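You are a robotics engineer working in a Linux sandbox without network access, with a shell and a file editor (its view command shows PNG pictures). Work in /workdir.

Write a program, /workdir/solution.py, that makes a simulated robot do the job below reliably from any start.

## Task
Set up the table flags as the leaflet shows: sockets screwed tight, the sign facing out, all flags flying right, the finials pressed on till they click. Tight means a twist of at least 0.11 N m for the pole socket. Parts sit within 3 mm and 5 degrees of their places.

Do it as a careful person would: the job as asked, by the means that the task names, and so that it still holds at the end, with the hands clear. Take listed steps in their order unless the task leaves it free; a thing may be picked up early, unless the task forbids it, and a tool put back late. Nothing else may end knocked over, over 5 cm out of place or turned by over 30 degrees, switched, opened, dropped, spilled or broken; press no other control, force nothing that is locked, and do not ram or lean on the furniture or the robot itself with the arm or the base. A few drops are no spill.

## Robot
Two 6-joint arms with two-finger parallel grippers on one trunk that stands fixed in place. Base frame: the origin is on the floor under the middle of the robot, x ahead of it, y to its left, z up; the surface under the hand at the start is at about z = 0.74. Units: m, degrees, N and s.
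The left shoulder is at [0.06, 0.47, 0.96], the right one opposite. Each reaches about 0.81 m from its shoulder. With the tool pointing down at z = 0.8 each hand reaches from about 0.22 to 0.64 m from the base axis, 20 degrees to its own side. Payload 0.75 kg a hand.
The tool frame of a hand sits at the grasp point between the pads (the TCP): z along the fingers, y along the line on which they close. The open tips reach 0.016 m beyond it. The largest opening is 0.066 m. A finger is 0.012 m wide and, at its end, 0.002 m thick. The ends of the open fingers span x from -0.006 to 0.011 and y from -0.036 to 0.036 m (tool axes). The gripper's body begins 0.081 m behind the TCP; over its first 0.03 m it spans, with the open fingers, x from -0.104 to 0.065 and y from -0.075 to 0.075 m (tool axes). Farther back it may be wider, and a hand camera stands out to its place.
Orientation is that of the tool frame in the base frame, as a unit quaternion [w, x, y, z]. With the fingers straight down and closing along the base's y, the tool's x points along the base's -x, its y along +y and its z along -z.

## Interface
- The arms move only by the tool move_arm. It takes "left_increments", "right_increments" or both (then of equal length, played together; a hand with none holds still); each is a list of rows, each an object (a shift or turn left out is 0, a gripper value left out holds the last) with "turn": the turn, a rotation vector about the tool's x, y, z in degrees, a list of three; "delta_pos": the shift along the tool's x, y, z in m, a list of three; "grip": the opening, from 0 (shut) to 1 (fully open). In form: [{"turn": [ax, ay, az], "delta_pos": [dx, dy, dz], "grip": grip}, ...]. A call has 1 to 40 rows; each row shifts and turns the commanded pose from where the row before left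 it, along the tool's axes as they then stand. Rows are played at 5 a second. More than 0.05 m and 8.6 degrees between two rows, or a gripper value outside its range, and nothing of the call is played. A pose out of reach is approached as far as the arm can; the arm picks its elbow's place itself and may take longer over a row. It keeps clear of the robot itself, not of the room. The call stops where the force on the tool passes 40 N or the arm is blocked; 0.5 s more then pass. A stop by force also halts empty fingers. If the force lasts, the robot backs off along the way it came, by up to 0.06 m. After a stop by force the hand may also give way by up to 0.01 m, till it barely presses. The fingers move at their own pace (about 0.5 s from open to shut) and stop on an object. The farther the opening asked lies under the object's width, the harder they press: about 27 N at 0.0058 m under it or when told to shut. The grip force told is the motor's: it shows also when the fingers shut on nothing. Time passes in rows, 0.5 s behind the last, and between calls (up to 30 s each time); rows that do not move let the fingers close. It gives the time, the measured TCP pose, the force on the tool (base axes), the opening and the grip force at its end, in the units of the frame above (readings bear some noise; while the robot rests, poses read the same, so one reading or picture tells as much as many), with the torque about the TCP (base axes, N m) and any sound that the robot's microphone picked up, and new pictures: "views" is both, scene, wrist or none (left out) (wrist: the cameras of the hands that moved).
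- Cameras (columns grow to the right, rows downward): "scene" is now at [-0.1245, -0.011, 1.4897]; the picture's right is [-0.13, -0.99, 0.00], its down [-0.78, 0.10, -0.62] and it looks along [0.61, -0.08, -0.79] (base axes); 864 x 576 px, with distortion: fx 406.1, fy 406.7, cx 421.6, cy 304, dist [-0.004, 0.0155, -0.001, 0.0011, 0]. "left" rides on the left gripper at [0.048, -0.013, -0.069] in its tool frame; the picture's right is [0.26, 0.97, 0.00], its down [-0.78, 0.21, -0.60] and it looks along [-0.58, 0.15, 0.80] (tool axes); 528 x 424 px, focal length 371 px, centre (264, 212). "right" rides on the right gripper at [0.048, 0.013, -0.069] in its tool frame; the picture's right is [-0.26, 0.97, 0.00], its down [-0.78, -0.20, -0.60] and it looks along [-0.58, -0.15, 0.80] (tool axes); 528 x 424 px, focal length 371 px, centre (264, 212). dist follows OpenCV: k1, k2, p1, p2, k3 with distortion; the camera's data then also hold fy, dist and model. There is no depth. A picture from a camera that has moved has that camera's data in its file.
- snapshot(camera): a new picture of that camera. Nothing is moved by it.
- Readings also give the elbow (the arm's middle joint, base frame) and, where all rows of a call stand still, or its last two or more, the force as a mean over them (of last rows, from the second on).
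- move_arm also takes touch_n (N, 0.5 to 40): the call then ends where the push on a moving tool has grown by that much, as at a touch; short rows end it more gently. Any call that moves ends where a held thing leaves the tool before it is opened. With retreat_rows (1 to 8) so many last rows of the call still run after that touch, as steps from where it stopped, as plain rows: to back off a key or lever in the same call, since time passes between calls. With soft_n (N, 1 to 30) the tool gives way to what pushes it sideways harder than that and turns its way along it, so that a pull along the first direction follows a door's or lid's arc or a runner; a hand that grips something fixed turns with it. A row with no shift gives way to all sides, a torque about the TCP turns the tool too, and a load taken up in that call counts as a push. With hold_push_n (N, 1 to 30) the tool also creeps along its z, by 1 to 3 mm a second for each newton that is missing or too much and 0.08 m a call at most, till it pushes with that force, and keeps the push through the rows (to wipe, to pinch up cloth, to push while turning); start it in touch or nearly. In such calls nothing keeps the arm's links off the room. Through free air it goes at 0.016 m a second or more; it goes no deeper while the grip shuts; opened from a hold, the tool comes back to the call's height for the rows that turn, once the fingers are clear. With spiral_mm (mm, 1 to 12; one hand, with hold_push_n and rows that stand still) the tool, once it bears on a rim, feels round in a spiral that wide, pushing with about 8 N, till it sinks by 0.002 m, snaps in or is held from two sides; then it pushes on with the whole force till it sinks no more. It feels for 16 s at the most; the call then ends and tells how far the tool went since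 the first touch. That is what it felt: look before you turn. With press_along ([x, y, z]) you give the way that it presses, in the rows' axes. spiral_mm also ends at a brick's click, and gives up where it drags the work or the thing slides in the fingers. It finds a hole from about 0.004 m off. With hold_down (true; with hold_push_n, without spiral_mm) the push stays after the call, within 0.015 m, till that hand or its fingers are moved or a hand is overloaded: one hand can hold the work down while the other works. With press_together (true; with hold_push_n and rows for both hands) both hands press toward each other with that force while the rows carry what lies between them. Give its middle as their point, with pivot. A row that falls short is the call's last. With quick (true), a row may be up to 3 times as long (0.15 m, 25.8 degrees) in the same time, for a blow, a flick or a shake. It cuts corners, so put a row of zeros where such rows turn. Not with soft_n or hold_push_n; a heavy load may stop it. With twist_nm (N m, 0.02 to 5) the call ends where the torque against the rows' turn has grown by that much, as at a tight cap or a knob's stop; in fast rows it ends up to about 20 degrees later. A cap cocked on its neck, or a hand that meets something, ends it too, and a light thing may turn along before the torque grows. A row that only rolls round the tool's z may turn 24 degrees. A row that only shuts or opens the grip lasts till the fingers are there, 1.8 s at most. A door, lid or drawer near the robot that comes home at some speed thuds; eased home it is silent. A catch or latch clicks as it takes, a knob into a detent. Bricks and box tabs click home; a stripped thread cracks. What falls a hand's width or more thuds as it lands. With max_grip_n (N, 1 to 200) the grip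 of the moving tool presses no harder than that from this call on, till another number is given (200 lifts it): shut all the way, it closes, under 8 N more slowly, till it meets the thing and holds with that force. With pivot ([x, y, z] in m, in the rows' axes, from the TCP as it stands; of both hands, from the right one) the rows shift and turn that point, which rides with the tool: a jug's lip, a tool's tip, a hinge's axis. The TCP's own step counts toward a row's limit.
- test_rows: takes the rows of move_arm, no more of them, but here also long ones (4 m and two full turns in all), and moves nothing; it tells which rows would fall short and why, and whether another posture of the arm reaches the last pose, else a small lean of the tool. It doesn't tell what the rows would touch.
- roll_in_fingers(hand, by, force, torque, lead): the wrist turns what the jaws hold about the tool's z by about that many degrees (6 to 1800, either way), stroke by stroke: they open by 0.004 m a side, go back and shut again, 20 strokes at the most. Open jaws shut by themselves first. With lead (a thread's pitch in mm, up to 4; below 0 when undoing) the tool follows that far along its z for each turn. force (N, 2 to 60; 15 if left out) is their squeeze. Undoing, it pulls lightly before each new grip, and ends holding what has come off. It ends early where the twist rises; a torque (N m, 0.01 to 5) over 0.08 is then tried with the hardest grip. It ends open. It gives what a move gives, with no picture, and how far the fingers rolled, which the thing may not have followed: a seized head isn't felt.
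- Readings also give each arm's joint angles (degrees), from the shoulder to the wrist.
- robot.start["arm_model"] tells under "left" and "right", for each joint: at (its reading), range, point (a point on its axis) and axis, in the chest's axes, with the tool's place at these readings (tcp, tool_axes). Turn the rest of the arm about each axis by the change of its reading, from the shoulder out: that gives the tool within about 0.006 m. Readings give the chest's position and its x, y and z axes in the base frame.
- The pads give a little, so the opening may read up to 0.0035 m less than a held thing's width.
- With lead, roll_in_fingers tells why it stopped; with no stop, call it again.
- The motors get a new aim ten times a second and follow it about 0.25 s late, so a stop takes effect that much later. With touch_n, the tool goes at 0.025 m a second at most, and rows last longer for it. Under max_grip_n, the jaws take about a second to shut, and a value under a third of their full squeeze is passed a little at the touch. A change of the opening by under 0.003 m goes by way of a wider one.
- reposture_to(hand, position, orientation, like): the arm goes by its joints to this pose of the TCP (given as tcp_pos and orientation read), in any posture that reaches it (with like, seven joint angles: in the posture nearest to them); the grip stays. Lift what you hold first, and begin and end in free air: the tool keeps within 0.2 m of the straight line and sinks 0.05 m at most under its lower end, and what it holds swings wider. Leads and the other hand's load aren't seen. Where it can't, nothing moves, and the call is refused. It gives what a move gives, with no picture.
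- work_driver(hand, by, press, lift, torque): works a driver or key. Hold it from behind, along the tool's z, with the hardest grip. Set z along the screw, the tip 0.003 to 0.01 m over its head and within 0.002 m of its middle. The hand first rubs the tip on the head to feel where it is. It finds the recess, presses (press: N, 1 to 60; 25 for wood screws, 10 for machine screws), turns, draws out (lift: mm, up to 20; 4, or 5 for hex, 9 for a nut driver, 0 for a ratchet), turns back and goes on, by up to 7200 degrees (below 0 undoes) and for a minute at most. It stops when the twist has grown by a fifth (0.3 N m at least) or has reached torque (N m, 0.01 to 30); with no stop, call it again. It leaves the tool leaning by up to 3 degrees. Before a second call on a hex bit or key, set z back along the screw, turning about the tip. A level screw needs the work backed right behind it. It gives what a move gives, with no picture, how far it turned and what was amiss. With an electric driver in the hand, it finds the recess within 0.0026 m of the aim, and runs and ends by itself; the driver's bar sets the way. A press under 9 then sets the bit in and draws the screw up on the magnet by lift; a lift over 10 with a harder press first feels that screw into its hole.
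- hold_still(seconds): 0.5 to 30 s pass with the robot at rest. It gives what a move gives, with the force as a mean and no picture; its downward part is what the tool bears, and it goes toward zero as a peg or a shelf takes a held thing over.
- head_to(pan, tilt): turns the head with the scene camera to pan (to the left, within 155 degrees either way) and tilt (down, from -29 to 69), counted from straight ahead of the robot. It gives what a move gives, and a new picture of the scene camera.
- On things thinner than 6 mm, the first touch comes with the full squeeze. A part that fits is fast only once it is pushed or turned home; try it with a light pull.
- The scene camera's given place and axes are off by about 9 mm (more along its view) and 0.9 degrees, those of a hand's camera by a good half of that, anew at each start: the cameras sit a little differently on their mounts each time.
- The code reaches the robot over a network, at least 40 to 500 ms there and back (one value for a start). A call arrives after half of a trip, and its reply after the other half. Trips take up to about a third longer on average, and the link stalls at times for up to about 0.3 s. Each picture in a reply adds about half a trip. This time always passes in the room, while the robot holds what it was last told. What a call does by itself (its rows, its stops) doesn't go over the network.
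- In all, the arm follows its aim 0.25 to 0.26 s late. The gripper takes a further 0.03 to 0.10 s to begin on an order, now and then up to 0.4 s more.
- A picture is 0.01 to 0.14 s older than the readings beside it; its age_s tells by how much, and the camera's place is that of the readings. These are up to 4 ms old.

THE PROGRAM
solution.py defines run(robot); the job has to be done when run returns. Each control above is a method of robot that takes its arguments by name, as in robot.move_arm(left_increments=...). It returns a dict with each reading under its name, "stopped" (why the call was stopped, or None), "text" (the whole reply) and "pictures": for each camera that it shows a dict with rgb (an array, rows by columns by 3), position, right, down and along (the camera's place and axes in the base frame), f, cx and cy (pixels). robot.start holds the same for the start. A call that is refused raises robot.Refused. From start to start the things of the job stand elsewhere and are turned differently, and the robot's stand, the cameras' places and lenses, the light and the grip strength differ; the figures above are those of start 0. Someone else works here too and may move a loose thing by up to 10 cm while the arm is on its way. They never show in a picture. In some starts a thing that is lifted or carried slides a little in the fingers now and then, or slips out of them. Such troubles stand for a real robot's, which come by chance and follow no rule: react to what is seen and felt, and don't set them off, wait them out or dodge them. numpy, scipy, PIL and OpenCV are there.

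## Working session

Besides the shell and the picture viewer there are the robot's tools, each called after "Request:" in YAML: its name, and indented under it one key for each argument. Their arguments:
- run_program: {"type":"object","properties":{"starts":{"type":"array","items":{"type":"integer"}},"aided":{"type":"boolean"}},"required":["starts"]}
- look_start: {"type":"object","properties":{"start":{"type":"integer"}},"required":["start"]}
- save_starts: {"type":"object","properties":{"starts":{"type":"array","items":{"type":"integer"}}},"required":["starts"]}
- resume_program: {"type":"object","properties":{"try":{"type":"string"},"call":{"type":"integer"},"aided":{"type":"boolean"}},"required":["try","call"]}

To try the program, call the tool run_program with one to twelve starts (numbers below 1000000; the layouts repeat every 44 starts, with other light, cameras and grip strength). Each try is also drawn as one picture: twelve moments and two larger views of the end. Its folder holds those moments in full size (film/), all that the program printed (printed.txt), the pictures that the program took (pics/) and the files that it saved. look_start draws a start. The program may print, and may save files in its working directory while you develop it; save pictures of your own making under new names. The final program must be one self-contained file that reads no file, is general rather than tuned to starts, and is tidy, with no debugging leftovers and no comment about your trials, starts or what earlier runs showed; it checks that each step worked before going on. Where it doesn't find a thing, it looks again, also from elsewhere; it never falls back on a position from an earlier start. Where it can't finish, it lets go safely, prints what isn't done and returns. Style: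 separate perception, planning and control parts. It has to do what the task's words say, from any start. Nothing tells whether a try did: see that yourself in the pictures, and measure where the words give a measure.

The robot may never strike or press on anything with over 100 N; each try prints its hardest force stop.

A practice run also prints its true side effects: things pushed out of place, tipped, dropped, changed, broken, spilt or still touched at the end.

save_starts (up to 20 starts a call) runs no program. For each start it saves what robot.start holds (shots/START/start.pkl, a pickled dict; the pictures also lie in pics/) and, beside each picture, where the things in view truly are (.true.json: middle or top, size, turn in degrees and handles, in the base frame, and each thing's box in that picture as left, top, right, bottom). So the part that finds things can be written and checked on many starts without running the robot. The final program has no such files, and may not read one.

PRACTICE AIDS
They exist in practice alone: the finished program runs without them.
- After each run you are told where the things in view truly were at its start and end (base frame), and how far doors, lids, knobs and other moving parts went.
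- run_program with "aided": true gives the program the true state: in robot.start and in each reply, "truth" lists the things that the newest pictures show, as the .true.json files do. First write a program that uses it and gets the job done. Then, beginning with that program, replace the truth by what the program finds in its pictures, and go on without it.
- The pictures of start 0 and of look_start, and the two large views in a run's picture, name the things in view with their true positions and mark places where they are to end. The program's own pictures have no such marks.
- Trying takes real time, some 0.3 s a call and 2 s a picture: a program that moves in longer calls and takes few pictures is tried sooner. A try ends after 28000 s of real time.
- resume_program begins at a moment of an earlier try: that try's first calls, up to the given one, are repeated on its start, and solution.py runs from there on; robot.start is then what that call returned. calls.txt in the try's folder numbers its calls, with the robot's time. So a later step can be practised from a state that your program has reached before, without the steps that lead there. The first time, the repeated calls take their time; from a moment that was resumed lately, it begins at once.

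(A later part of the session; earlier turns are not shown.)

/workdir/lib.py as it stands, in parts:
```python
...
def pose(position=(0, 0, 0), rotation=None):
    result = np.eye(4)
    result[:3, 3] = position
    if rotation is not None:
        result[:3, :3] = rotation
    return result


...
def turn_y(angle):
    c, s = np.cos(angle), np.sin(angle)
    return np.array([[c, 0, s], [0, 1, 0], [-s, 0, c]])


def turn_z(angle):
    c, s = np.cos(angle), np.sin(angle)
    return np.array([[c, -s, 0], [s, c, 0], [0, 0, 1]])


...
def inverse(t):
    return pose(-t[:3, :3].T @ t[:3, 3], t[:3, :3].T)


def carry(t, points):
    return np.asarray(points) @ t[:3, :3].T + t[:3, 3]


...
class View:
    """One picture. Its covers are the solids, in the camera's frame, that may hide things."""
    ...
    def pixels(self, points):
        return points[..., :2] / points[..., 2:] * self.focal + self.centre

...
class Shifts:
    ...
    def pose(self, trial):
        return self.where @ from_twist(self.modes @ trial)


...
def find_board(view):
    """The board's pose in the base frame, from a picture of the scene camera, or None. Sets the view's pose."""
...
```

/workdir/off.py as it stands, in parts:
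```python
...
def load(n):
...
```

View /workdir/v/a.png

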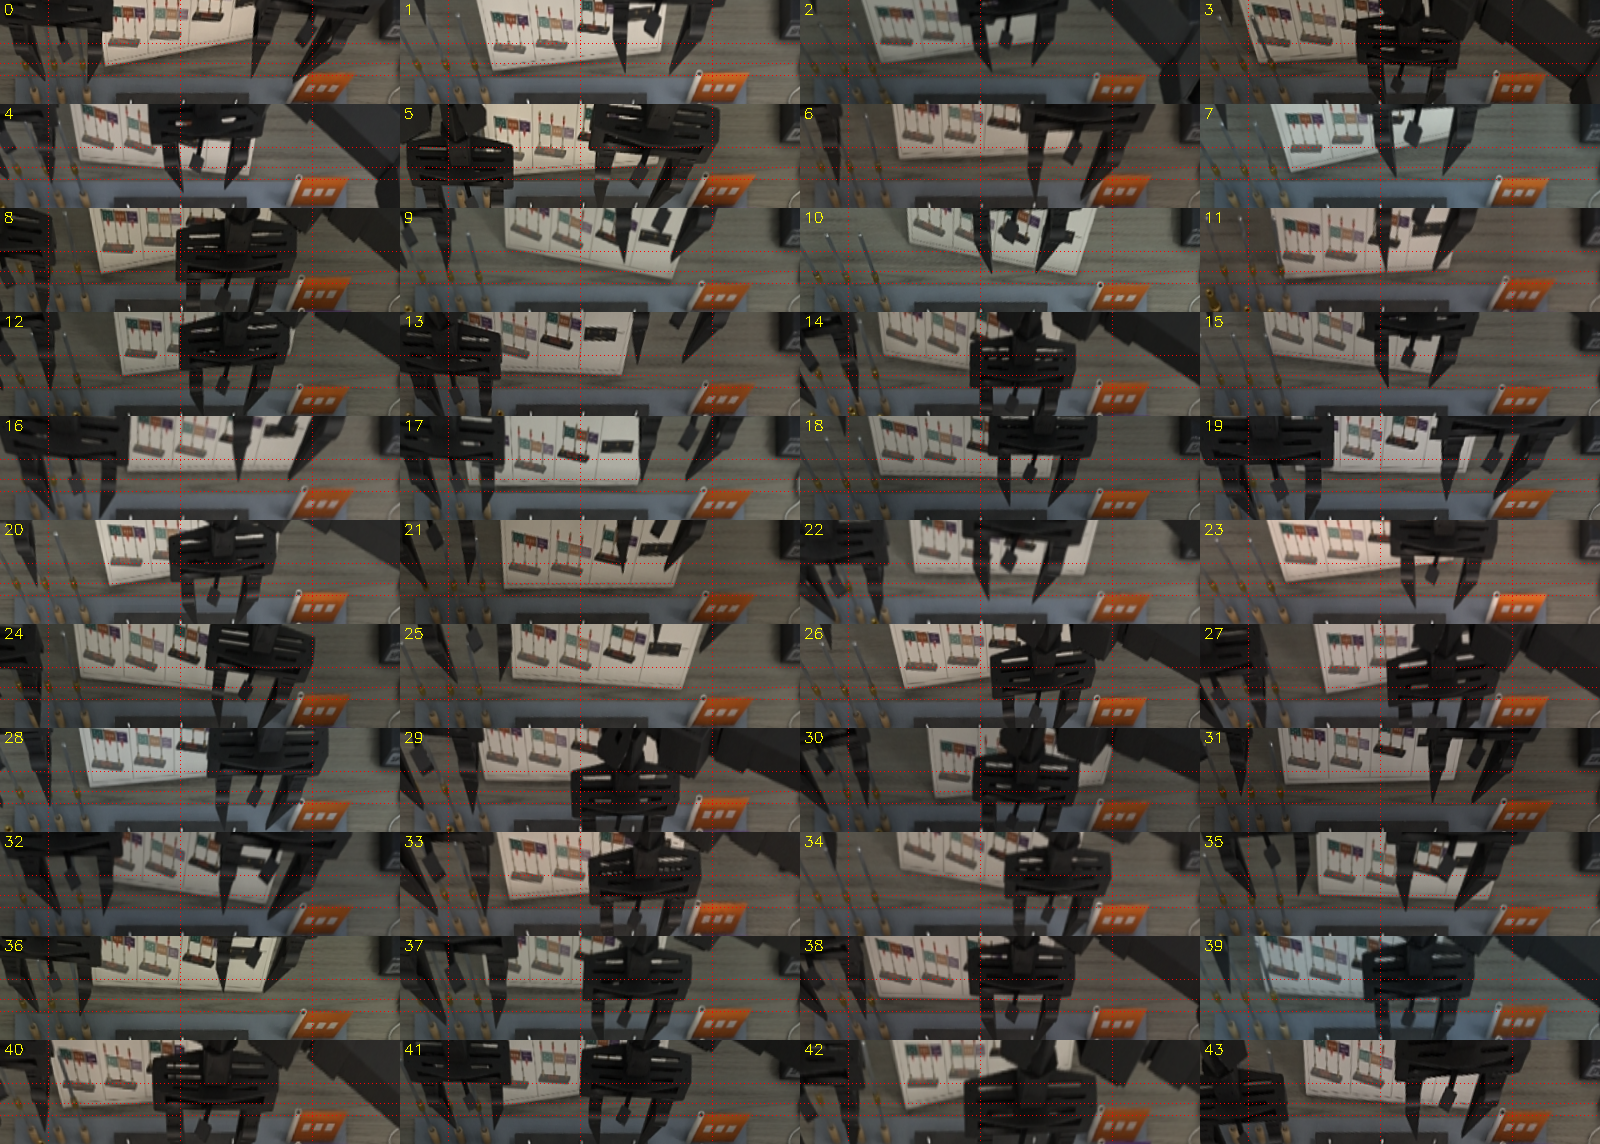

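```bash
cd /workdir; cat > t.py <<'E'
from off import *
from PIL import Image
import glob
from scipy.optimize import least_squares
f=sorted(glob.glob('runs/028_start43/pics/*scene.png'))[-1]
j=json.load(open(f.replace('.png','.json'))); print(j.keys())
j=j.get('camera',j)
j['rgb']=np.array(Image.open(f).convert('RGB'))
try:
    v=View(j)
except Exception as e:
    print(j); raise
find_board(v)
px=np.array([(386,122.5),(549,130),(384,238),(537,246.5)])
def pts(p):
    T=pose([p[0],p[1],0.74],turn_z(p[2])@turn_y(p[3]))
    return carry(T,[[0,p[4]/2,p[5]],[0,-p[4]/2,p[5]],[0,p[4]/2,0],[0,-p[4]/2,0]])
s=least_squares(lambda p:(v.pixels(carry(inverse(v.pose),pts(p)))-px).ravel(),[.2,0,0,.3,.42,.3])
print(s.x,np.degrees(s.x[2:4]),s.fun,pts(s.x))
E
python3 t.py 2>&1 | cut -c1-600
```

```text
dict_keys(['position', 'right', 'down', 'along', 'f', 'cx', 'cy', 'fy', 'dist', 'model', 'age_s'])
[ 0.208 -0.031 -0.075  0.697  0.441  0.311] [-4.314 39.916] [ 0.582  0.445  0.341 -0.387 -0.653  0.304 -0.327 -0.354] [[ 0.423  0.173  0.978]
 [ 0.39  -0.266  0.978]
 [ 0.224  0.188  0.74 ]
 [ 0.191 -0.251  0.74 ]]
```

```bash
cd /workdir; grep -n -B14 -A22 "slipped out" runs/028_start29/dev.txt | cut -c1-230; grep -n -B8 -A8 "SETBACK the socket is not" runs/028_start14/dev.txt | cut -c1-200
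```

```text
84-stroke [15.9  0.2] total 1119.4 0.15 True 26.0 [-0.1 -0.  -1. ] -0.24 
85-   [call 186 t=397.2] stopped in row 16 (right hand): the torque grew by the amount asked; the commanded pose is now the measured one
86-stroke [ 16.  -11.1] total 1146.6 0.15 True 26.8 [-0.  -0.1  0.1] -0.16 
87-r look 32 c190 sup 0.78/240 inn [-0.1  0.6 -0.1] 0.2
88-STEP putting the middle socket on 190 402.5
89-stock po1 po1 po1 fl2 fl3 fl2 si0 so3 so2 fiL2 fi1 fi2 plinth []
90-l look 34 c194 sup 0.00/0 inn [0.  0.1 0.6] 0.1
91-    identify socket 0.94/108 c [ -6.9 302.  770.6] tilt 0.1 T [ -5 302 770] -139 0
92-plan socket 1.0 left False
93-l look 35 c196 sup 0.00/0 inn [-0.5 -0.3 -0. ] 0.1
94-    find socket 0.92/113 moved [-0.5 -1.8 -0.6] c [ -7.4 300.2 769.4] tilt 0.1 T [ -5 302 770] -139 0
95-l look 36 c198 sup 0.00/0 inn [-0.1 -0.3  0.1] 0.0
96-    find socket 0.91/152 moved [ 0.2 -1.  -0. ] c [ -7.3 299.1 769.4] tilt 0.3 T [ -5 302 770] -139 0
97-    opening 18.0 32.9
98:SETBACK the socket slipped out of the left hand
99-STEP putting the middle socket on 206 437.4
100-stock po1 po1 po1 fl3 fl3 fl2 si0 so3 so2 fiL2 fi1 fi2 plinth []
101-l look 38 c209 sup 0.00/0 inn [ 0.  -0.1  0.8] 0.1
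102-    identify socket 0.95/112 c [ -6.6 299.9 770.5] tilt 0.2 T [ -5 300 770] -133 0
103-plan socket 1.0 left False
104-l look 39 c211 sup 0.00/0 inn [-0.5 -0.1  0.1] 0.2
105-    find socket 0.92/129 moved [-0.1 -2.  -0.6] c [ -6.7 297.9 769.4] tilt 0.1 T [ -5 300 770] -133 0
106-l look 40 c213 sup 0.00/0 inn [-0.  -0.5  0.8] 0.1
107-    find socket 0.90/151 moved [-0.2 -0.7 -0.3] c [ -6.9 297.2 769.1] tilt 0.2 T [ -5 300 770] -133 0
108-    opening 18.0 32.6
109-l look 41 c217 sup 0.00/0 inn [-0.3 -0.3 -0.4] 0.2 held 0.79/148 pad [-0.5 -0.2 28.5] c [ -7.9 296.9 802.5] tilt 0.3 T [ -6 299 803] -133 1
110-l look 42 c220 sup 0.98/158 inn [-1.2  1.6  0.9] 0.4 held 0.89/149 pad [-0.2 -0.1 28.6] c [ 73.    2.5 814.5] tilt 0.3 T [ 73   2 814] 157 1
111-l look 43 c222 sup 0.95/164 inn [-0.9  0.3  0.6] 0.1 held 0.87/150 pad [-0.1  0.  28.5] c [ 74.    2.3 814.7] tilt 0.7 T [ 74   2 814] 157 1
112-    aim step [-1.   0.2 -0.3] [0.2 0.2 0. ] miss [ 0.1  2.3 12.8] [  0.1  -0.6 -70. ] sd [1.  1.3 0.8]
113-r look 44 c223 sup 0.68/355 inn [ 0.9 -0.8  0.6] 0.5
114-    find socket 0.91/60 moved [ 0.2 -0.6 -0.1] c [ 74.6   1.3 814.7] tilt 1.3 T [ 74   1 814] 157 1
115-    aim step [-0.4  0.5  0.3] [-0.4 -1.1  0.1] miss [ 0.7  1.6 12.5] [ -0.2   0.5 -70. ] sd [0.4 0.6 0.3]
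116-l look 45 c230 sup 0.98/139 inn [-0.  -0.3 -0.1] 0.1 held 0.86/148 pad [-0.3 -0.2 28.6] c [ 73.2   0.9 808.2] tilt 0.4 T [ 73   0 808] 157 1
117-    aim step [ 0.2  0.  -0. ] [0.2 0.4 0. ] miss [-0.4  0.7  6.1] [  0.1  -0.1 -69.9] sd [0.6 0.7 0.4]
118-r look 46 c231 sup 0.69/315 inn [-1.6 -1.1 -0.1] 0.7
119-    find socket 0.92/60 moved [-0.5 -0.7  0.1] c [ 73.2  -0.2 808.1] tilt 0.8 T [ 73   0 808] 157 1
120-    aim step [0.2 0.3 0. ] [-0.3 -0.4 -0. ] miss [-0.6  0.4  6. ] [  0.1   0.4 -69.9] sd [0.3 0.5 0.3]
22-l look 13 c46 sup 0.87/154 inn [ 0.1 -0.1  1.7] 0.2 held 0.68/150 pad [ 0.5  0.9 27.7] c [-46.1   3.4 782.6] tilt 0.2 T [-45   3 783] 121 1
23-      sink 0.0 [0.5 0.9 0.2] [ 1.9 -1.7  1.9]
24-      sink 0.0 [ 1.3 -0.5  0.1] [-8.6  9.7  5.2]
25-      sink 0.5 [ 1.1  0.4 -0.3] [ 0.2  1.3 -0.1]
26-      sink 1.0 [ 0.3  0.7 -0.3] [-3.8  3.2 -0.4]
27-plan socket 0.2 right False
28-r look 14 c57 sup 0.93/341 inn [-1.4  0.7  0.1] 0.2
29-    find socket 0.00/119 moved [-0.1  0.1  0. ] c [-44.5   4.5 770. ] tilt 0.0 T [-37 -45 770] 132 0
30:SETBACK the socket is not where it was
31-STEP putting the right socket on 60 110.8
32-stock po0 po0 po0 fl1 fl1 fl2 si2 so1 so1 so3 fi1 fi4 fi0 plinth []
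33-r look 16 c63 sup 0.93/384 inn [-0.6 -0.3  0.3] 0.1
34-    identify socket 0.92/110 c [-37.6 -45.2 770.6] tilt 0.3 T [-37 -45 770] 132 0
35-plan socket 0.2 right False
36-r look 17 c65 sup 0.95/324 inn [-0.3 -1.1  0.5] 0.1
37-    find socket 0.95/119 moved [ 0.4 -0.5  0.2] c [-37.1 -45.6 770.2] tilt 0.1 T [-37 -45 770] 132 0
38-r look 18 c67 sup 0.89/323 inn [-0.3  0.1  0.4] 0.1
```

```bash
cd /workdir; awk '/STEP putting the sign/{f=1} f' runs/028_start14/dev.txt | head -64 | cut -c1-200
```

```text
STEP putting the sign in 508 926.4
stock po0 po0 po0 fl2 fl2 fl2 si2 fi1 fi0 fi3 plinth []
plan sign 1.9 right False
r look 72 c513 sup 0.97/75 inn [-1.  -0.3  1.1] 0.7
    find sign 0.89/157 moved [ 0.9  1.8 -1.5] c [-82.4 -79.6 764.5] tilt 0.6 T [-85 -80 766] -90 0
r look 73 c515 sup 0.98/51 inn [-0.4 -0.3  0.1] 0.2
    find sign 0.94/180 moved [ 0.   0.6 -0.3] c [-82.4 -78.9 764.2] tilt 0.7 T [-85 -80 766] -90 0
    opening 2.8 31.5
r look 74 c521 sup 0.94/64 inn [-1.3 -0.9 -1.4] 0.3 held 0.90/123 pad [  0.2 -19.2  24.3] c [-81.5 -78.9 798. ] tilt 1.5 T [-84 -79 801] -90 0
r look 75 c523 sup 0.74/261 inn [ 0.1 -0.4 -0.4] 0.6 held 0.99/124 pad [ -0.1 -21.   24.4] c [ 30.5   3.1 808.3] tilt 1.4 T [ 28   2 808] -89 1
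r look 76 c525 sup 0.72/259 inn [ 0.1 -1.   0.2] 0.2 held 0.98/125 pad [ -0.2 -21.3  24.7] c [ 31.7   3.5 807.9] tilt 1.5 T [ 29   2 809] -89 1
    aim step [-1.3 -0.4  0.4] [-0.1  0.2 -0. ] miss [ 1.8  3.9 12.9] [ 1.5 -0.4  0.5] sd [0.3 0.7 1.1]
l look 77 c526 sup 0.88/509 inn [ 0.5 -0.7  0.4] 0.4
    find sign 0.94/162 moved [ 0.2 -0.9  0.9] c [ 31.6   2.7 808.8] tilt 1.4 T [ 29   2 809] -89 1
    aim step [ 0.2  0.8 -0.8] [0.2 0.2 0. ] miss [ 1.6  3.1 13.8] [ 1.2 -0.6  0.5] sd [0.2 0.2 0.2]
r look 78 c533 sup 0.71/262 inn [-0.2  0.1 -0. ] 0.2 held 0.98/125 pad [ -0.2 -21.3  24.7] c [ 32.8   5.2 806. ] tilt 4.2 T [ 30   4 807] -89 4
    aim step [-0.  -0.6  0.4] [-0.2 -0.1 -0.1] miss [ 2.8  5.8 11.4] [ 4.  -0.5  0.3] sd [0.2 0.5 0.6]
l look 79 c534 sup 0.89/512 inn [-0.8 -0.9  0.2] 0.2
    find sign 0.95/170 moved [-0.2 -0.4  0.9] c [ 32.4   4.4 807.3] tilt 3.8 T [ 30   4 807] -89 4
    aim step [ 0.1  0.4 -0.7] [ 0.1  0.1 -0. ] miss [ 2.7  5.4 12.1] [ 3.9 -0.6  0.3] sd [0.2 0.2 0.2]
r look 80 c541 sup 0.71/258 inn [-0.  -0.1  0.2] 0.1 held 0.98/124 pad [ -0.3 -21.4  24.8] c [ 33.    4.7 805.2] tilt 4.1 T [ 30   3 806] -90 4
    aim step [-0.3 -0.6  0.7] [-0.3 -0.  -0.1] miss [ 2.8  5.3 10.8] [ 4.1 -0.1 -0.1] sd [0.2 0.5 0.6]
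l look 81 c542 sup 0.87/512 inn [-0.2 -0.7  0.6] 0.2
    find sign 0.95/170 moved [ 1.  -0.8 -0.1] c [ 33.8   3.4 805.7] tilt 3.7 T [ 30   3 806] -90 4
    aim step [-0.1  0.6 -0.2] [ 0.2 -0.1  0. ] miss [ 2.9  4.8 11. ] [ 3.9 -0.1 -0.1] sd [0.2 0.2 0.2]
r look 82 c549 sup 0.69/248 inn [-0.3 -0.  -0.3] 0.2 held 0.99/124 pad [ -0.3 -21.3  24.8] c [ 30.7   4.3 801.3] tilt 4.1 T [ 28   3 802] -89 4
    aim step [-0.  -0.6  0.1] [-0.1 -0.1  0.1] miss [0.6 5.1 6.7] [ 4.1 -0.1  0.4] sd [0.2 0.5 0.6]
l look 83 c550 sup 0.89/482 inn [ 0.2 -0.3  0.2] 0.1
    find sign 0.96/171 moved [ 0.3 -1.   0.4] c [ 31.2   2.9 802.1] tilt 4.2 T [ 28   3 803] -89 4
    aim step [ 0.   0.7 -0.5] [ 0.1 -0.2 -0.2] miss [0.6 4.4 7.2] [4.  0.  0.6] sd [0.2 0.2 0.2]
r look 84 c557 sup 0.66/249 inn [ 0.   0.1 -0. ] 0.0 held 0.98/103 pad [ -0.1 -21.5  24.6] c [ 32.4   6.6 799.2] tilt 5.2 T [ 30   5 800] -90 4
    aim step [ 0.2 -1.1  0.4] [-0.3  0.2  0. ] miss [2.6 7.8 4.3] [ 5.  -0.6  0.2] sd [0.3 0.8 1. ]
l look 85 c558 sup 0.89/469 inn [ 0.3 -0.2  0.3] 0.1
    find sign 0.95/161 moved [ 0.  -1.6 -0.4] c [ 32.8   4.8 798.9] tilt 4.8 T [ 30   5 799] -90 4
    aim step [-0.1  1.3  0.3] [ 0.7 -0.5  0.1] miss [2.8 6.6 3.9] [ 4.3 -0.2 -0. ] sd [0.2 0.2 0.2]
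    probe -0.4 [  2.8 -53.2  -0.6] (array([57.,  0.]), -89.0)
r look 86 c566 sup 0.68/248 inn [-0. -0. -0.] 0.0 held 0.96/110 pad [  0.5 -21.1  23.9] c [ 31.9   5.7 799.9] tilt 5.7 T [ 30   5 800] -90 5
    aim step [ 0.8 -1.  -0.5] [-0.6  0.4 -0.6] miss [2.3 7.2 4.5] [ 5.1 -1.   0.6] sd [0.3 0.7 1.1]
l look 87 c567 sup 0.89/471 inn [ 0.2 -0.2  0.2] 0.0
    find sign 0.93/165 moved [ 0.1 -0.7  0.1] c [ 32.3   5.1 799.5] tilt 4.8 T [ 30   5 800] -90 5
    aim step [-0.   0.5 -0.1] [ 0.3 -0.2  0. ] miss [2.4 6.7 4.6] [ 4.8 -0.8  0.6] sd [0.2 0.2 0.2]
    probe -1.1 [  3.  -53.1  -0.4] (array([57.,  0.]), -89.0)
r look 88 c575 sup 0.68/245 inn [ 0.4 -0.   0. ] 0.2 held 0.92/109 pad [  0.1 -21.5  23.7] c [ 33.3   5.7 800. ] tilt 5.9 T [ 31   4 799] -90 4
    aim step [-0.7 -0.6 -0.2] [-0.8  0.6  0.3] miss [3.7 7.1 4.8] [ 5.4 -0.9 -0.4] sd [0.3 0.8 1. ]
l look 89 c576 sup 0.88/472 inn [0.2 0.1 0.3] 0.0
    find sign 0.94/165 moved [-0.4 -1.4 -0.6] c [ 33.5   4.4 799.2] tilt 4.4 T [ 31   4 799] -90 4
    aim step [-0.2  1.1  0.7] [ 1.2 -0.5  0.3] miss [4.  6.1 3.9] [ 4.1 -0.4 -0.7] sd [0.2 0.2 0.2]
    probe 0.3 [  3.2 -53.8  -0.4] (array([57.,  0.]), -89.0)
r look 90 c584 sup 0.65/253 inn [0.1 0.1 0.2] 0.0 held 0.99/124 pad [  0. -21.  24.] c [ 31.4   5.5 801.6] tilt 5.4 T [ 29   5 801] -90 5
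    aim step [ 0.3 -0.4 -0.1] [-0.6  0.2  0.1] miss [1.6 7.  6.6] [ 5.2 -0.9 -0. ] sd [0.3 0.7 1.1]
l look 91 c585 sup 0.89/473 inn [ 0.2 -0.1  0.1] 0.0
    find sign 0.95/170 moved [ 0.3 -1.4 -0.8] c [ 32.    4.2 800.8] tilt 4.9 T [ 29   4 801] -90 5
    aim step [-0.1  0.9  0.6] [ 0.8 -0.4 -0.1] miss [1.8 6.2 5.9] [ 4.5 -0.5  0. ] sd [0.2 0.2 0.2]
    probe -1.8 [  1.9 -53.6   1.2] (array([57.,  0.]), -89.0)
r look 92 c593 sup 0.66/243 inn [0.2 0.  0.1] 0.1 held 0.94/125 pad [  0.4 -19.3  23.8] c [ 34.1   3.5 799. ] tilt 3.5 T [ 32   5 799] -90 4
    aim step [ 0.7  1.4 -0.2] [ 0.6 -0.3  0.4] miss [4.3 4.6 4. ] [ 3.6 -0.6 -0.4] sd [0.4 0.7 1.2]
l look 93 c594 sup 0.88/474 inn [-0.3 -0.2  0.1] 0.0
    find sign 0.97/158 moved [ 0.8  1.1 -0.3] c [ 35.2   4.5 798.7] tilt 4.4 T [ 32   5 799] -90 4
    aim step [-0.2 -1.2  0. ] [-0.6 -0.3 -0.5] miss [4.4 5.8 4.1] [ 4.2 -0.3  0.1] sd [0.2 0.2 0.2]
    probe 1.0 [  4.5 -54.   -0.3] (array([57.,  0.]), -89.0)
r look 94 c602 sup 0.66/249 inn [ 0.3  0.6 -0.5] 0.3 held 0.98/112 pad [  0.2 -21.1  23.7] c [ 31.6   4.8 800.1] tilt 5.8 T [ 29   4 799] -89 4
    aim step [ 0.8 -0.6 -0.8] [-0.8  1.  -0.5] miss [1.9 6.4 5.1] [ 5.4 -1.4  0.7] sd [0.4 0.7 1.2]
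l look 95 c603 sup 0.88/469 inn [-0.1 -0.1 -0. ] 0.1
    find sign 0.95/162 moved [ 0.4 -1.3 -0.8] c [ 32.3   3.8 799.2] tilt 4.7 T [ 29   4 799] -89 4
```

```bash
cd /workdir; awk '/STEP pressing the middle finial/{f=1} f' runs/028_start11/dev.txt | head -58 | cut -c1-170
```

```text
STEP pressing the middle finial on 825 1421.1
stock fi2 fi3 plinth []
l look 182 c830 sup 0.77/193 inn [-0.8  0.3  0.7] 0.2
    identify finial 0.92/66 c [-24.5 279.4 763. ] tilt 0.4 T [-26 278 763] 92 0
plan finial 0.2 right False
r look 183 c834 sup 0.00/0 inn [-1.3 -0.1  0. ] 0.2
    find finial 0.95/77 moved [ 1.4 -1.2  0.7] c [-23.2 278.4 764. ] tilt 0.1 T [-26 278 763] 92 0
r look 184 c836 sup 0.00/0 inn [-0.3  0.   0.1] 0.0
    find finial 0.94/92 moved [ 0.1 -0.6  0.4] c [-23.  277.8 764.4] tilt 0.0 T [-26 278 763] 92 0
    opening 15.1 25.4
r look 185 c840 sup 0.00/0 inn [-0.4 -0.1 -0.3] 0.0 held 0.83/77 pad [-0.3 -0.8 20.5] c [-23.  280.5 797.5] tilt 1.0 T [-26 280 797] 92 1
r look 186 c843 sup 0.00/0 inn [ 0.4 -0.  -0.2] 0.1 held 0.88/81 pad [ 0.1 -0.2 20.1] c [ 71.7  -6.5 997.4] tilt 1.9 T [ 73  -6 996] 52 2
r look 187 c845 sup 0.00/0 inn [ 0.9 -0.7 -0.8] 0.3 held 0.89/81 pad [ 0.2 -0.1 20. ] c [ 70.8  -7.7 997.4] tilt 2.1 T [ 73  -7 996] 52 2
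    find mast 0.85/123 moved [-0.1  1.3  0.3] c [ 71.4 -55.5 917. ] tilt 1.6 T [ 72 -56 916] -91 2
    aim step [0.3 3.1 0.4] [-0.5 -0.1  0. ] miss [-2.6 -2.4 16.8] [  0.4  -0.  -39.9] sd [1.1 0.5 0.7]
l look 188 c846 sup 0.00/0 inn [-1.3  0.6  0.3] 0.3
    find mast 0.72/146 moved [-4.2 -2.2  1.4] c [ 70.9 -59.9 916.8] tilt 3.0 T [ 72 -56 916] -91 2
    find finial 0.91/40 moved [ 7.   3.9 -1.6] c [ 74.1 -10.  996.6] tilt 3.1 T [ 72  -7 996] 52 2
    aim step [-7.  -2.6  3. ] [ 0.5 -2.   0.3] miss [ 4.8  0.2 13.5] [ -0.8   1.8 -39.9] sd [0.3 0.3 0.3]
r look 189 c850 sup 0.00/0 inn [ 0.1 -0.  -0.1] 0.0 held 0.90/81 pad [ 0.2 -0.  20. ] c [ 65.5  -7.3 992.1] tilt 3.1 T [ 67  -7 991] 52 2
    find mast 0.89/122 moved [0.8 1.1 0.1] c [ 71.5 -55.4 917.1] tilt 1.3 T [ 72 -56 916] -91 2
    aim step [ 2.1  1.  -0.2] [-0.3 -0.2  0.2] miss [-2.2 -0.4  8.6] [  0.2   0.3 -39.9] sd [0.6 0.3 0.5]
l look 190 c851 sup 0.00/0 inn [-0.5  0.1 -0.1] 0.1
    find mast 0.72/145 moved [-4.2 -2.4  1.5] c [ 70.8 -60.1 916.8] tilt 3.1 T [ 72 -56 916] -91 2
    find finial 0.76/41 moved [1.8 1.8 0.8] c [ 69.  -10.2 991.1] tilt 3.4 T [ 67  -7 991] 52 2
    aim step [-1.7 -0.7  0.1] [ 0.1 -0.2  0.1] miss [-0.5  0.2  8.4] [  0.1   0.5 -39.9] sd [0.3 0.2 0.3]
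r look 191 c853 sup 0.00/0 inn [0.2 0.1 0.1] 0.0 held 0.92/83 pad [ 0.2  0.  20. ] c [ 66.1  -7.6 986. ] tilt 3.2 T [ 68  -7 985] 52 2
    find mast 0.88/118 moved [ 0.7  1.1 -0.1] c [ 71.5 -55.5 916.9] tilt 1.4 T [ 72 -56 916] -91 2
    aim step [ 1.9  0.6 -0. ] [-0.2 -0.   0. ] miss [-1.9 -0.9  2.7] [  0.2   0.4 -40. ] sd [0.7 0.3 0.5]
l look 192 c854 sup 0.00/0 inn [-0.2  0.1  0.1] 0.0
    find mast 0.72/144 moved [-4.2 -2.4  1.1] c [ 70.8 -59.8 916.8] tilt 2.6 T [ 72 -56 916] -91 2
    find finial 0.78/40 moved [2.4 0.4 0.6] c [ 69.8 -10.8 984.5] tilt 3.0 T [ 68  -7 984] 52 2
    aim step [-1.9 -0.7  0.3] [-0.  -0.2  0.1] miss [ 0.  -0.1  2.2] [  0.2   0.6 -40. ] sd [0.2 0.2 0.3]
      sink 0.0 [ 0.1 -0.1 -0.2] [6.2 2.8 2.2]
      sink 0.0 [ 0.1  0.4 -1.9] [-1.4  0.1  2.4]
      sink 0.0 [ 0.   0.9 -2.2] [-5.2 -2.4  2.2]
      sink 2.5 [-0.2 -0.3 -2.5] [ 0.9 -0.4  1.6]
      sink 5.0 [-0.8  0.3 -2.6] [-3.8 -2.1  7.7]
    depth 2.6
r look 193 c862 sup 0.00/0 inn [-0.4  0.  -0.2] 0.0 held 0.92/85 pad [ 0.2  0.  20. ] c [ 65.3  -7.5 986.2] tilt 3.1 T [ 67  -7 985] 51 2
    find mast 0.87/119 moved [-1.5  2.3 -0.5] c [ 70.5 -54.8 915.6] tilt 2.2 T [ 71 -56 916] -92 2
    aim step [ 2.2  1.2 -2.2] [0.6 0.7 0.1] miss [-3.  -1.4  4.4] [ -0.5  -0.3 -40.4] sd [1.  0.4 0.6]
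l look 194 c863 sup 0.00/0 inn [-0.1 -0.   0.8] 0.1
    find mast 0.77/144 moved [-4.3 -2.4  0.9] c [ 69.9 -60.1 916.3] tilt 3.1 T [ 71 -56 916] -92 2
    find finial 0.78/41 moved [2.4 2.5 0.5] c [ 68.3  -9.9 985.9] tilt 2.3 T [ 67  -7 986] 51 2
    aim step [-2.5 -0.9  0.6] [ 0.1 -0.5  0.2] miss [-0.5 -0.5  3.7] [ -0.7   0.1 -40.4] sd [0.3 0.2 0.3]
r look 195 c865 sup 0.00/0 inn [ 0.5 -0.  -0. ] 0.1 held 0.91/85 pad [ 0.3  0.1 20. ] c [ 65.6  -7.4 986.6] tilt 3.8 T [ 68  -7 985] 51 2
    find mast 0.90/119 moved [ 0.1  1.2 -0.1] c [ 70.2 -55.2 916.9] tilt 1.4 T [ 71 -56 916] -92 2
    aim step [2.7 1.4 0.4] [-0.5 -0.1  0.1] miss [-2.4 -1.4  4.1] [  0.4   0.1 -40.6] sd [0.8 0.4 0.6]
l look 196 c866 sup 0.00/0 inn [ 0.  -0.   0.1] 0.0
    find mast 0.76/145 moved [-4.3 -2.5  0.8] c [ 69.9 -60.2 916.2] tilt 3.0 T [ 71 -56 916] -92 2
    find finial 0.75/39 moved [ 2.9  1.  -0.2] c [ 69.5 -11.6 984.8] tilt 3.4 T [ 68  -7 985] 51 2
    aim step [-2.6 -0.9  0.8] [-0.  -0.2  0.1] miss [ 0.2 -0.4  3.1] [  0.3   0.3 -40.6] sd [0.3 0.2 0.3]
      sink 0.0 [ 0.8 -0.8 -0.5] [-0.4 -0.5  1.5]
      sink 0.0 [ 1.3  0.5 -2.1] [4.7 3.4 2. ]
      sink 0.0 [ 0.9  0.4 -2.3] [-5.4 -3.7  1.5]
      sink 2.5 [ 0.6  0.5 -2.3] [2.6 1.2 3.2]
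      sink 5.0 [-1.1  1.1 -2.4] [0.  0.  4.3]
```

```bash
cd /workdir; python3 - <<'E'
import cv2,glob
import numpy as np
fs=[glob.glob(f'runs/028_start11/dbg/{n}_*.jpg')[0] for n in (191,192)]
cv2.imwrite('v/a.png',np.hstack([cv2.imread(f) for f in fs]))
E
```

```text
(no output)
```

View /workdir/v/a.png

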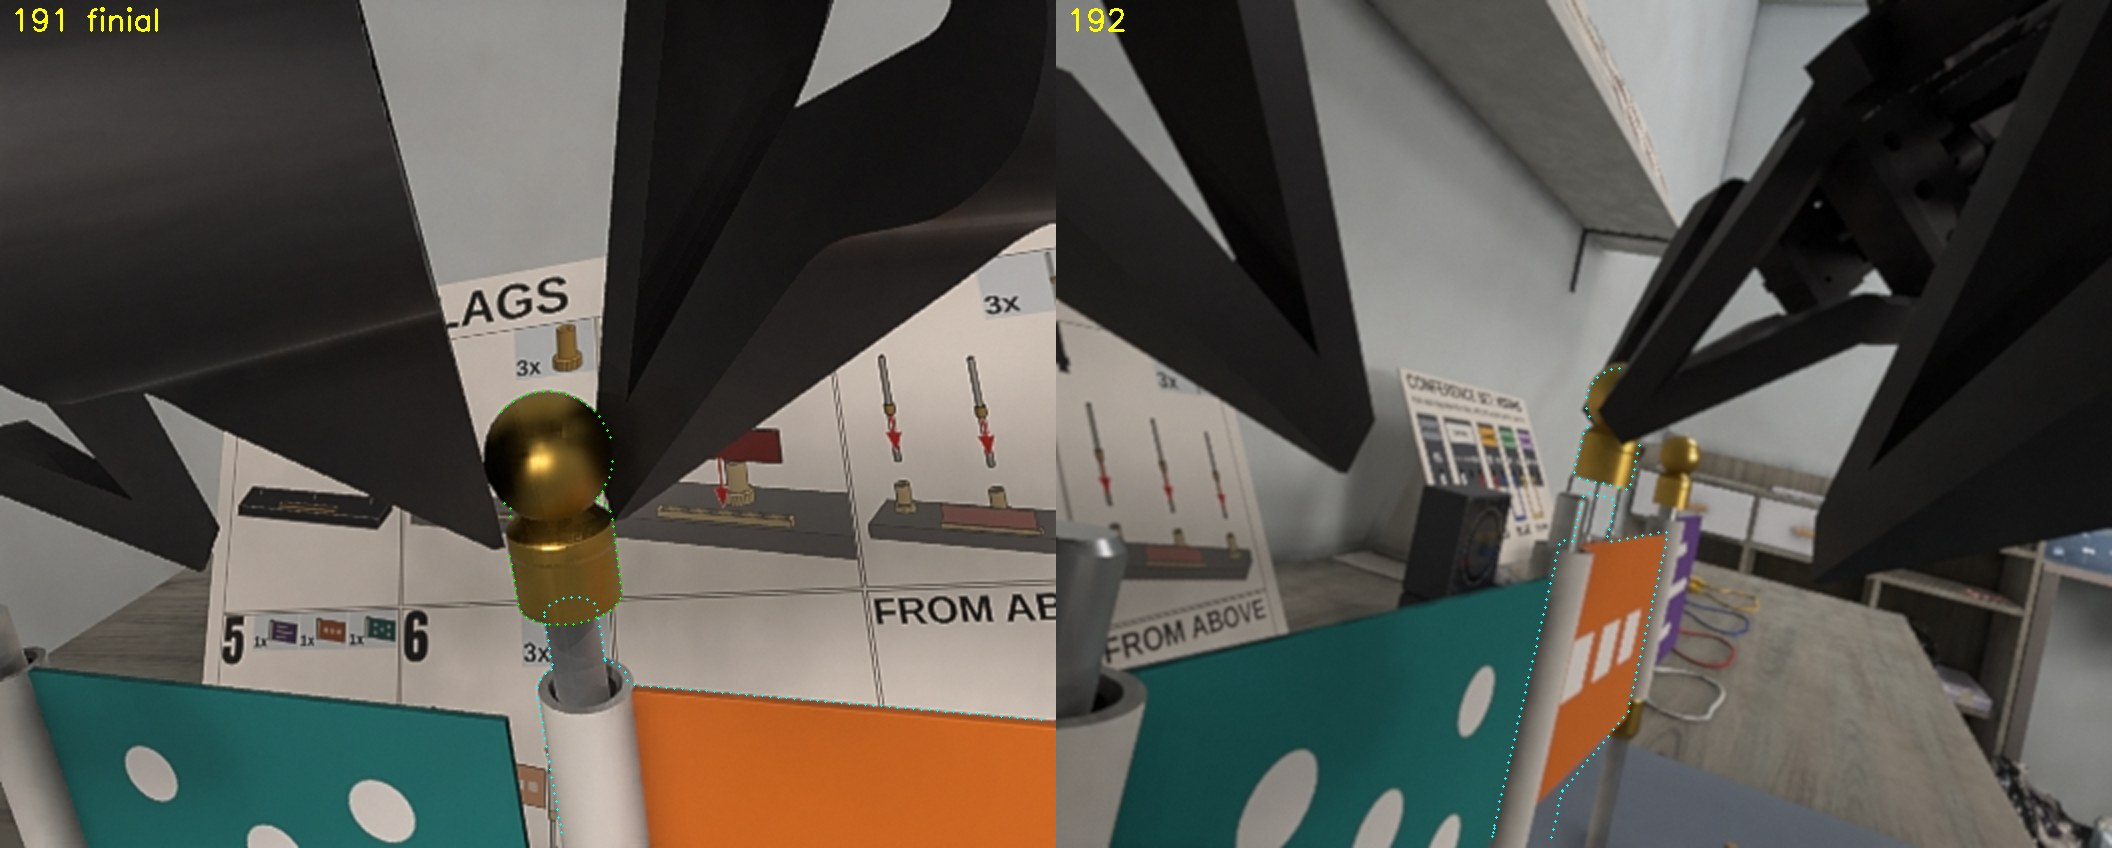

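```bash
cd /workdir; awk '/STEP putting the left socket/{f=1} f' runs/028_start6/dev.txt | sed -n 11,52p | cut -c1-170;  awk '/STEP putting the right pole/{f=1} f' runs/028_start43/dev.txt | sed -n 17,62p | cut -c1-170
```

```text
l look 50 c350 sup 0.00/0 inn [-0.1  0.1 -0.3] 0.0 held 0.90/133 pad [ 0.5 -0.4 30.2] c [ 28.2 369.9 804.5] tilt 1.3 T [ 32 367 803] -113 0
l look 51 c353 sup 0.97/127 inn [-0.4 -0.   1. ] 0.2 held 0.85/131 pad [ 0.5 -0.5 30.4] c [ 75.8 124.2 813.7] tilt 0.2 T [ 77 123 813] -92 1
l look 52 c355 sup 0.97/124 inn [-0.5  0.7  0.1] 0.1 held 0.83/132 pad [ 0.6 -0.6 30.3] c [ 76.6 124.6 813.8] tilt 0.2 T [ 78 123 813] -92 1
    aim step [-0.9 -0.4 -0.1] [ 0.   0.2 -0. ] miss [ 2.6 -0.5 11.8] [-0.1 -0.  19.6] sd [0.4 0.3 0.6]
r look 53 c356 sup 0.75/212 inn [-0.8 -1.   1.2] 0.4
    find socket 0.92/58 moved [ 0.7 -0.9 -0.3] c [ 77.5 123.5 813.4] tilt 0.4 T [ 78 123 813] -92 1
    aim step [-0.6  0.2  0.6] [-0.2 -0.5 -0. ] miss [ 3.3 -0.7 11.1] [ 0.1  0.4 19.6] sd [0.3 0.2 0.3]
l look 54 c363 sup 0.96/108 inn [-0.4  0.3  0. ] 0.2 held 0.82/134 pad [ 1.  -1.  29.9] c [ 73.1 125.8 807. ] tilt 0.6 T [ 75 124 806] -92 1
    aim step [ 0.2 -0.2 -0.8] [0.3 0.5 0. ] miss [-0.6  0.6  4.7] [-0.1  0.1 19.3] sd [0.3 0.2 0.4]
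r look 55 c364 sup 0.75/202 inn [-0.8 -0.3  1. ] 0.2
    find socket 0.94/57 moved [ 1.1 -1.  -0.1] c [ 74.6 124.6 806.6] tilt 0.3 T [ 75 124 806] -92 1
    aim step [-0.6  0.2  0.4] [-0.1 -0.4 -0.1] miss [0.  0.4 4.2] [ 0.1  0.5 19.3] sd [0.2 0.2 0.2]
      sink 0.0 [ 1.4 -0.7  4.5] [-14.2  10.7  -0.5]
      sink 1.0 [2.3 0.6 5.4] [-7.3  6.6 -0.5]
      sink 2.0 [ 2.4 -0.2  5.6] [-3.8  4.  -1.8]
    depth -5.6
l look 56 c370 sup 0.92/172 inn [-0.1 -0.3 -0.4] 0.0 held 0.82/133 pad [ 0.8 -0.7 30.2] c [ 80.8 119.3 821.7] tilt 1.9 T [ 82 117 820] -93 2
    aim step [ 0.9 -0.  -0.8] [0.1 0.4 0. ] miss [ 7.4 -6.  19.5] [-0.9 -1.3 18.9] sd [0.4 0.2 0.4]
r look 57 c371 sup 0.76/238 inn [-0.1  0.2  0.3] 0.1
    find socket 0.97/60 moved [ 0.9 -0.7 -0.5] c [ 82.  118.4 821. ] tilt 1.0 T [ 82 117 821] -93 2
    aim step [-0.7  0.3  0.6] [-0.2 -0.6  0. ] miss [ 8.4 -6.3 18.7] [-0.5 -0.6 18.9] sd [0.2 0.2 0.2]
l look 58 c378 sup 0.97/116 inn [-0.   0.   0.1] 0.1 held 0.81/134 pad [ 0.8 -0.8 30. ] c [ 75.3 124.3 807.1] tilt 0.9 T [ 77 122 806] -93 0
    aim step [ 0.5 -0.1 -0.4] [0.1 0.2 0. ] miss [ 1.9 -0.8  4.7] [ 0.2 -0.1 19. ] sd [0.3 0.2 0.3]
r look 59 c379 sup 0.75/201 inn [-0.2 -0.1  0.6] 0.1
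    find socket 0.91/58 moved [ 0.5 -0.7 -0.3] c [ 76.3 123.4 806.4] tilt 0.4 T [ 76 122 806] -93 0
    aim step [-0.4  0.2  0.3] [-0.  -0.1 -0. ] miss [ 2.2 -1.   4.3] [ 0.2 -0.1 19. ] sd [0.2 0.2 0.2]
l look 60 c386 sup 0.98/117 inn [-0.3  0.3  0.1] 0.1 held 0.81/134 pad [ 0.7 -0.7 30.1] c [ 75.9 124.  806.5] tilt 1.1 T [ 77 122 805] -93 1
    aim step [ 0.  -0.3 -0.5] [0.  0.2 0. ] miss [ 2.4 -1.2  4.2] [-0.2 -0.3 19.2] sd [0.3 0.2 0.4]
r look 61 c387 sup 0.75/203 inn [-0.   0.   0.5] 0.0
    find socket 0.91/58 moved [ 0.7 -0.7 -0.2] c [ 77.  123.1 806. ] tilt 0.3 T [ 77 122 806] -93 1
    aim step [-0.5  0.2  0.4] [-0.1 -0.2 -0. ] miss [ 2.9 -1.4  3.8] [-0.1 -0.2 19.2] sd [0.2 0.2 0.2]
l look 62 c390 sup 0.97/105 inn [-0.2 -0.  -0.3] 0.1 held 0.83/134 pad [ 0.9 -0.9 30. ] c [ 73.8 125.  805.5] tilt 0.7 T [ 75 123 804] -93 0
    aim step [ 0.4 -0.1 -0.7] [0.2 0.3 0. ] miss [ 0.2 -0.1  3.1] [ 0.1  0.1 19. ] sd [0.3 0.2 0.4]
r look 63 c391 sup 0.75/203 inn [-0.1  0.1  0.2] 0.0
    find socket 0.92/58 moved [ 0.7 -0.6  0.2] c [ 75.  124.2 805.3] tilt 0.2 T [ 75 123 805] -93 0
    aim step [-0.4  0.1  0.1] [-0.  -0.1 -0. ] miss [ 0.7 -0.3  2.9] [ 0.2  0.2 19. ] sd [0.2 0.2 0.2]
      sink 0.0 [ 1.5 -1.1  2. ] [-14.2  11.2   0.5]
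      sink 0.0 [ 2.5 -1.1  2.3] [-2.4  1.5 -2.3]
      sink 1.0 [ 2.3 -1.4  0.6] [ 8.9 -8.5 -2.5]
      sink 1.0 [ 1.7 -1.1  0.6] [-1.3  0.  -1.8]
      sink 2.0 [ 1.5 -1.2  0.4] [-2.2  2.2 -1.8]
    depth -0.4
r look 90 c570 sup 0.00/0 inn [-0.5  0.2  0.1] 0.2 held 0.79/79 pad [ 0.6 -0.2 51.2] c [  72.1 -122.9  915.1] tilt 0.8 T [  74 -125  916] 71 2
r look 91 c573 sup 0.00/0 inn [-0.3  0.3  0.8] 0.1 held 0.85/79 pad [ 0.7 -0.2 51.2] c [  72.9 -123.5  914.8] tilt 0.9 T [  74 -125  915] 70 2
    find socket 0.00/0 moved [0. 0. 0.] c [  74. -125.  792.] tilt 0.0 T [  72 -125  792] 129 0
l look 92 c574 sup 0.92/295 inn [ 0.6 -0.3  0.9] 0.1
    find socket 0.90/59 moved [-0.2  0.   0.1] c [  73.8 -125.   792.1] tilt 0.1 T [  72 -125  792] 129 0
    find pole 0.52/88 moved [-0.6 -0.9  0.6] c [  70.1 -124.4  915.8] tilt 0.9 T [  74 -125  915] 70 2
    aim step [ 0.6  0.9 -0.6] [-0.4  0.5  0. ] miss [-3.4  2.  12.6] [  0.3  -1.3 160.2] sd [1.8 0.8 0.6]
r look 93 c580 sup 0.00/0 inn [-0.2  0.2 -0.1] 0.2 held 0.82/79 pad [ 0.8 -0.3 51.2] c [  75.6 -123.9  910.2] tilt 0.6 T [  77 -126  911] 70 1
    find socket 0.00/0 moved [0. 0. 0.] c [  74. -125.  792.] tilt 0.0 T [  72 -125  792] 129 0
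l look 94 c581 sup 0.91/298 inn [-0.6 -0.1  0.7] 0.1
    find socket 0.88/60 moved [-0.2 -0.1  0.1] c [  73.8 -125.1  792.1] tilt 0.1 T [  72 -125  792] 129 0
    find pole 0.58/85 moved [ 1.  -0.4  0.3] c [  74.7 -125.6  911.2] tilt 0.3 T [  77 -126  911] 70 1
    aim step [-0.5  0.2 -0.2] [-0.1 -0.3  0. ] miss [ 0.1 -0.4  8.1] [  0.    0.1 159.8] sd [1.5 0.7 0.5]
r look 95 c586 sup 0.00/0 inn [-0.1  0.1 -0.1] 0.0 held 0.80/78 pad [ 0.8 -0.3 51.2] c [  75.5 -123.9  904. ] tilt 0.5 T [  77 -125  905] 70 1
    find socket 0.00/0 moved [0. 0. 0.] c [  74. -125.  792.] tilt 0.0 T [  72 -125  792] 129 0
l look 96 c587 sup 0.92/295 inn [-0.1  0.1  0.4] 0.1
    find socket 0.89/57 moved [-0.1 -0.2  0.1] c [  73.9 -125.2  792.1] tilt 0.1 T [  72 -125  792] 129 0
    find pole 0.52/86 moved [ 0.3  0.6 -1.7] c [  73.6 -125.4  903.2] tilt 0.4 T [  77 -125  905] 70 1
    aim step [-0.2 -0.6  1.2] [-0.3  0.1 -0. ] miss [-0.2  0.4  0.6] [  0.2  -0.4 159.8] sd [1.3 0.6 0.5]
      sink 0.0 [ 2.9  2.3 -0.9] [0.3 1.3 3.7]
      sink 0.0 [ 2.4  1.9 -0.9] [5.4 4.8 1.4]
      sink 1.5 [ 1.9  1.9 -0.9] [9.4 7.8 3.6]
      sink 3.0 [ 1.   1.5 -1. ] [ 1.9 -0.9  5.2]
    depth 1.0
r look 97 c594 sup 0.00/0 inn [-0.8  0.5 -0.9] 0.2 held 0.86/78 pad [ 0.9 -0.4 51.2] c [  76.3 -123.6  906.1] tilt 0.9 T [  77 -125  906] 69 1
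    find socket 0.00/0 moved [0. 0. 0.] c [  74. -125.  792.] tilt 0.0 T [  72 -125  792] 129 0
l look 98 c595 sup 0.92/297 inn [-0.   0.5  0.6] 0.1
    find socket 0.90/61 moved [-0.   0.1  0.1] c [  73.9 -124.9  792.1] tilt 0.1 T [  72 -125  792] 129 0
    find pole 0.52/87 moved [-0.3  0.2  0.1] c [  73.5 -123.5  904.7] tilt 0.7 T [  77 -125  907] 69 1
    aim step [ 0.3 -0.2 -0.1] [0.4 0.3 0. ] miss [0.2 2.2 1.6] [ -0.1  -1.1 159.1] sd [1.7 0.8 0.6]
r look 99 c600 sup 0.00/0 inn [ 0.   0.1 -0. ] 0.0 held 0.81/78 pad [ 0.9 -0.4 51.2] c [  76.8 -124.2  906.7] tilt 0.6 T [  78 -125  907] 69 1
    find socket 0.00/0 moved [0. 0. 0.] c [  74. -125.  792.] tilt 0.0 T [  72 -125  792] 129 0
l look 100 c601 sup 0.92/299 inn [0.1 0.  0.5] 0.0
    find socket 0.91/61 moved [-0.1 -0.1  0.2] c [  73.8 -125.1  792.2] tilt 0.1 T [  72 -125  792] 129 0
    find pole 0.53/88 moved [-0.2  0.3 -0.6] c [  73.4 -124.   904.8] tilt 0.4 T [  78 -125  907] 69 1
    aim step [ 0.1 -0.2  0.4] [ 0.1  0.1 -0. ] miss [-0.1  0.4  1.8] [ -0.    0.4 159.1] sd [1.4 0.6 0.5]
      sink 0.0 [ 0.8  1.1 -2.1] [7.1 6.2 0.3]
      sink 0.0 [ 0.8  0.1 -2.5] [-7.4 -6.2  3.6]
      sink 1.5 [ 0.8  0.  -2.3] [0.4 1.4 2.6]
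      sink 3.0 [ 0.8  0.1 -2.3] [-3.3 -5.1  7.7]
    depth 2.3
r look 101 c608 sup 0.00/0 inn [-0.1 -0.  -0.1] 0.0 held 0.84/79 pad [ 0.9 -0.4 51.2] c [  78.8 -124.5  911.1] tilt 1.5 T [  80 -126  911] 69 1
    find socket 0.00/0 moved [0. 0. 0.] c [  74. -125.  792.] tilt 0.0 T [  72 -125  792] 129 0
l look 102 c609 sup 0.91/300 inn [0.3 0.2 0.4] 0.0
    find socket 0.90/61 moved [-0.1 -0.2  0.1] c [  73.8 -125.1  792.1] tilt 0.1 T [  72 -125  792] 129 0
    find pole 0.59/86 moved [ 0.  -0.3  1.2] c [  75.7 -124.1  910.4] tilt 0.8 T [  80 -126  912] 69 1
```

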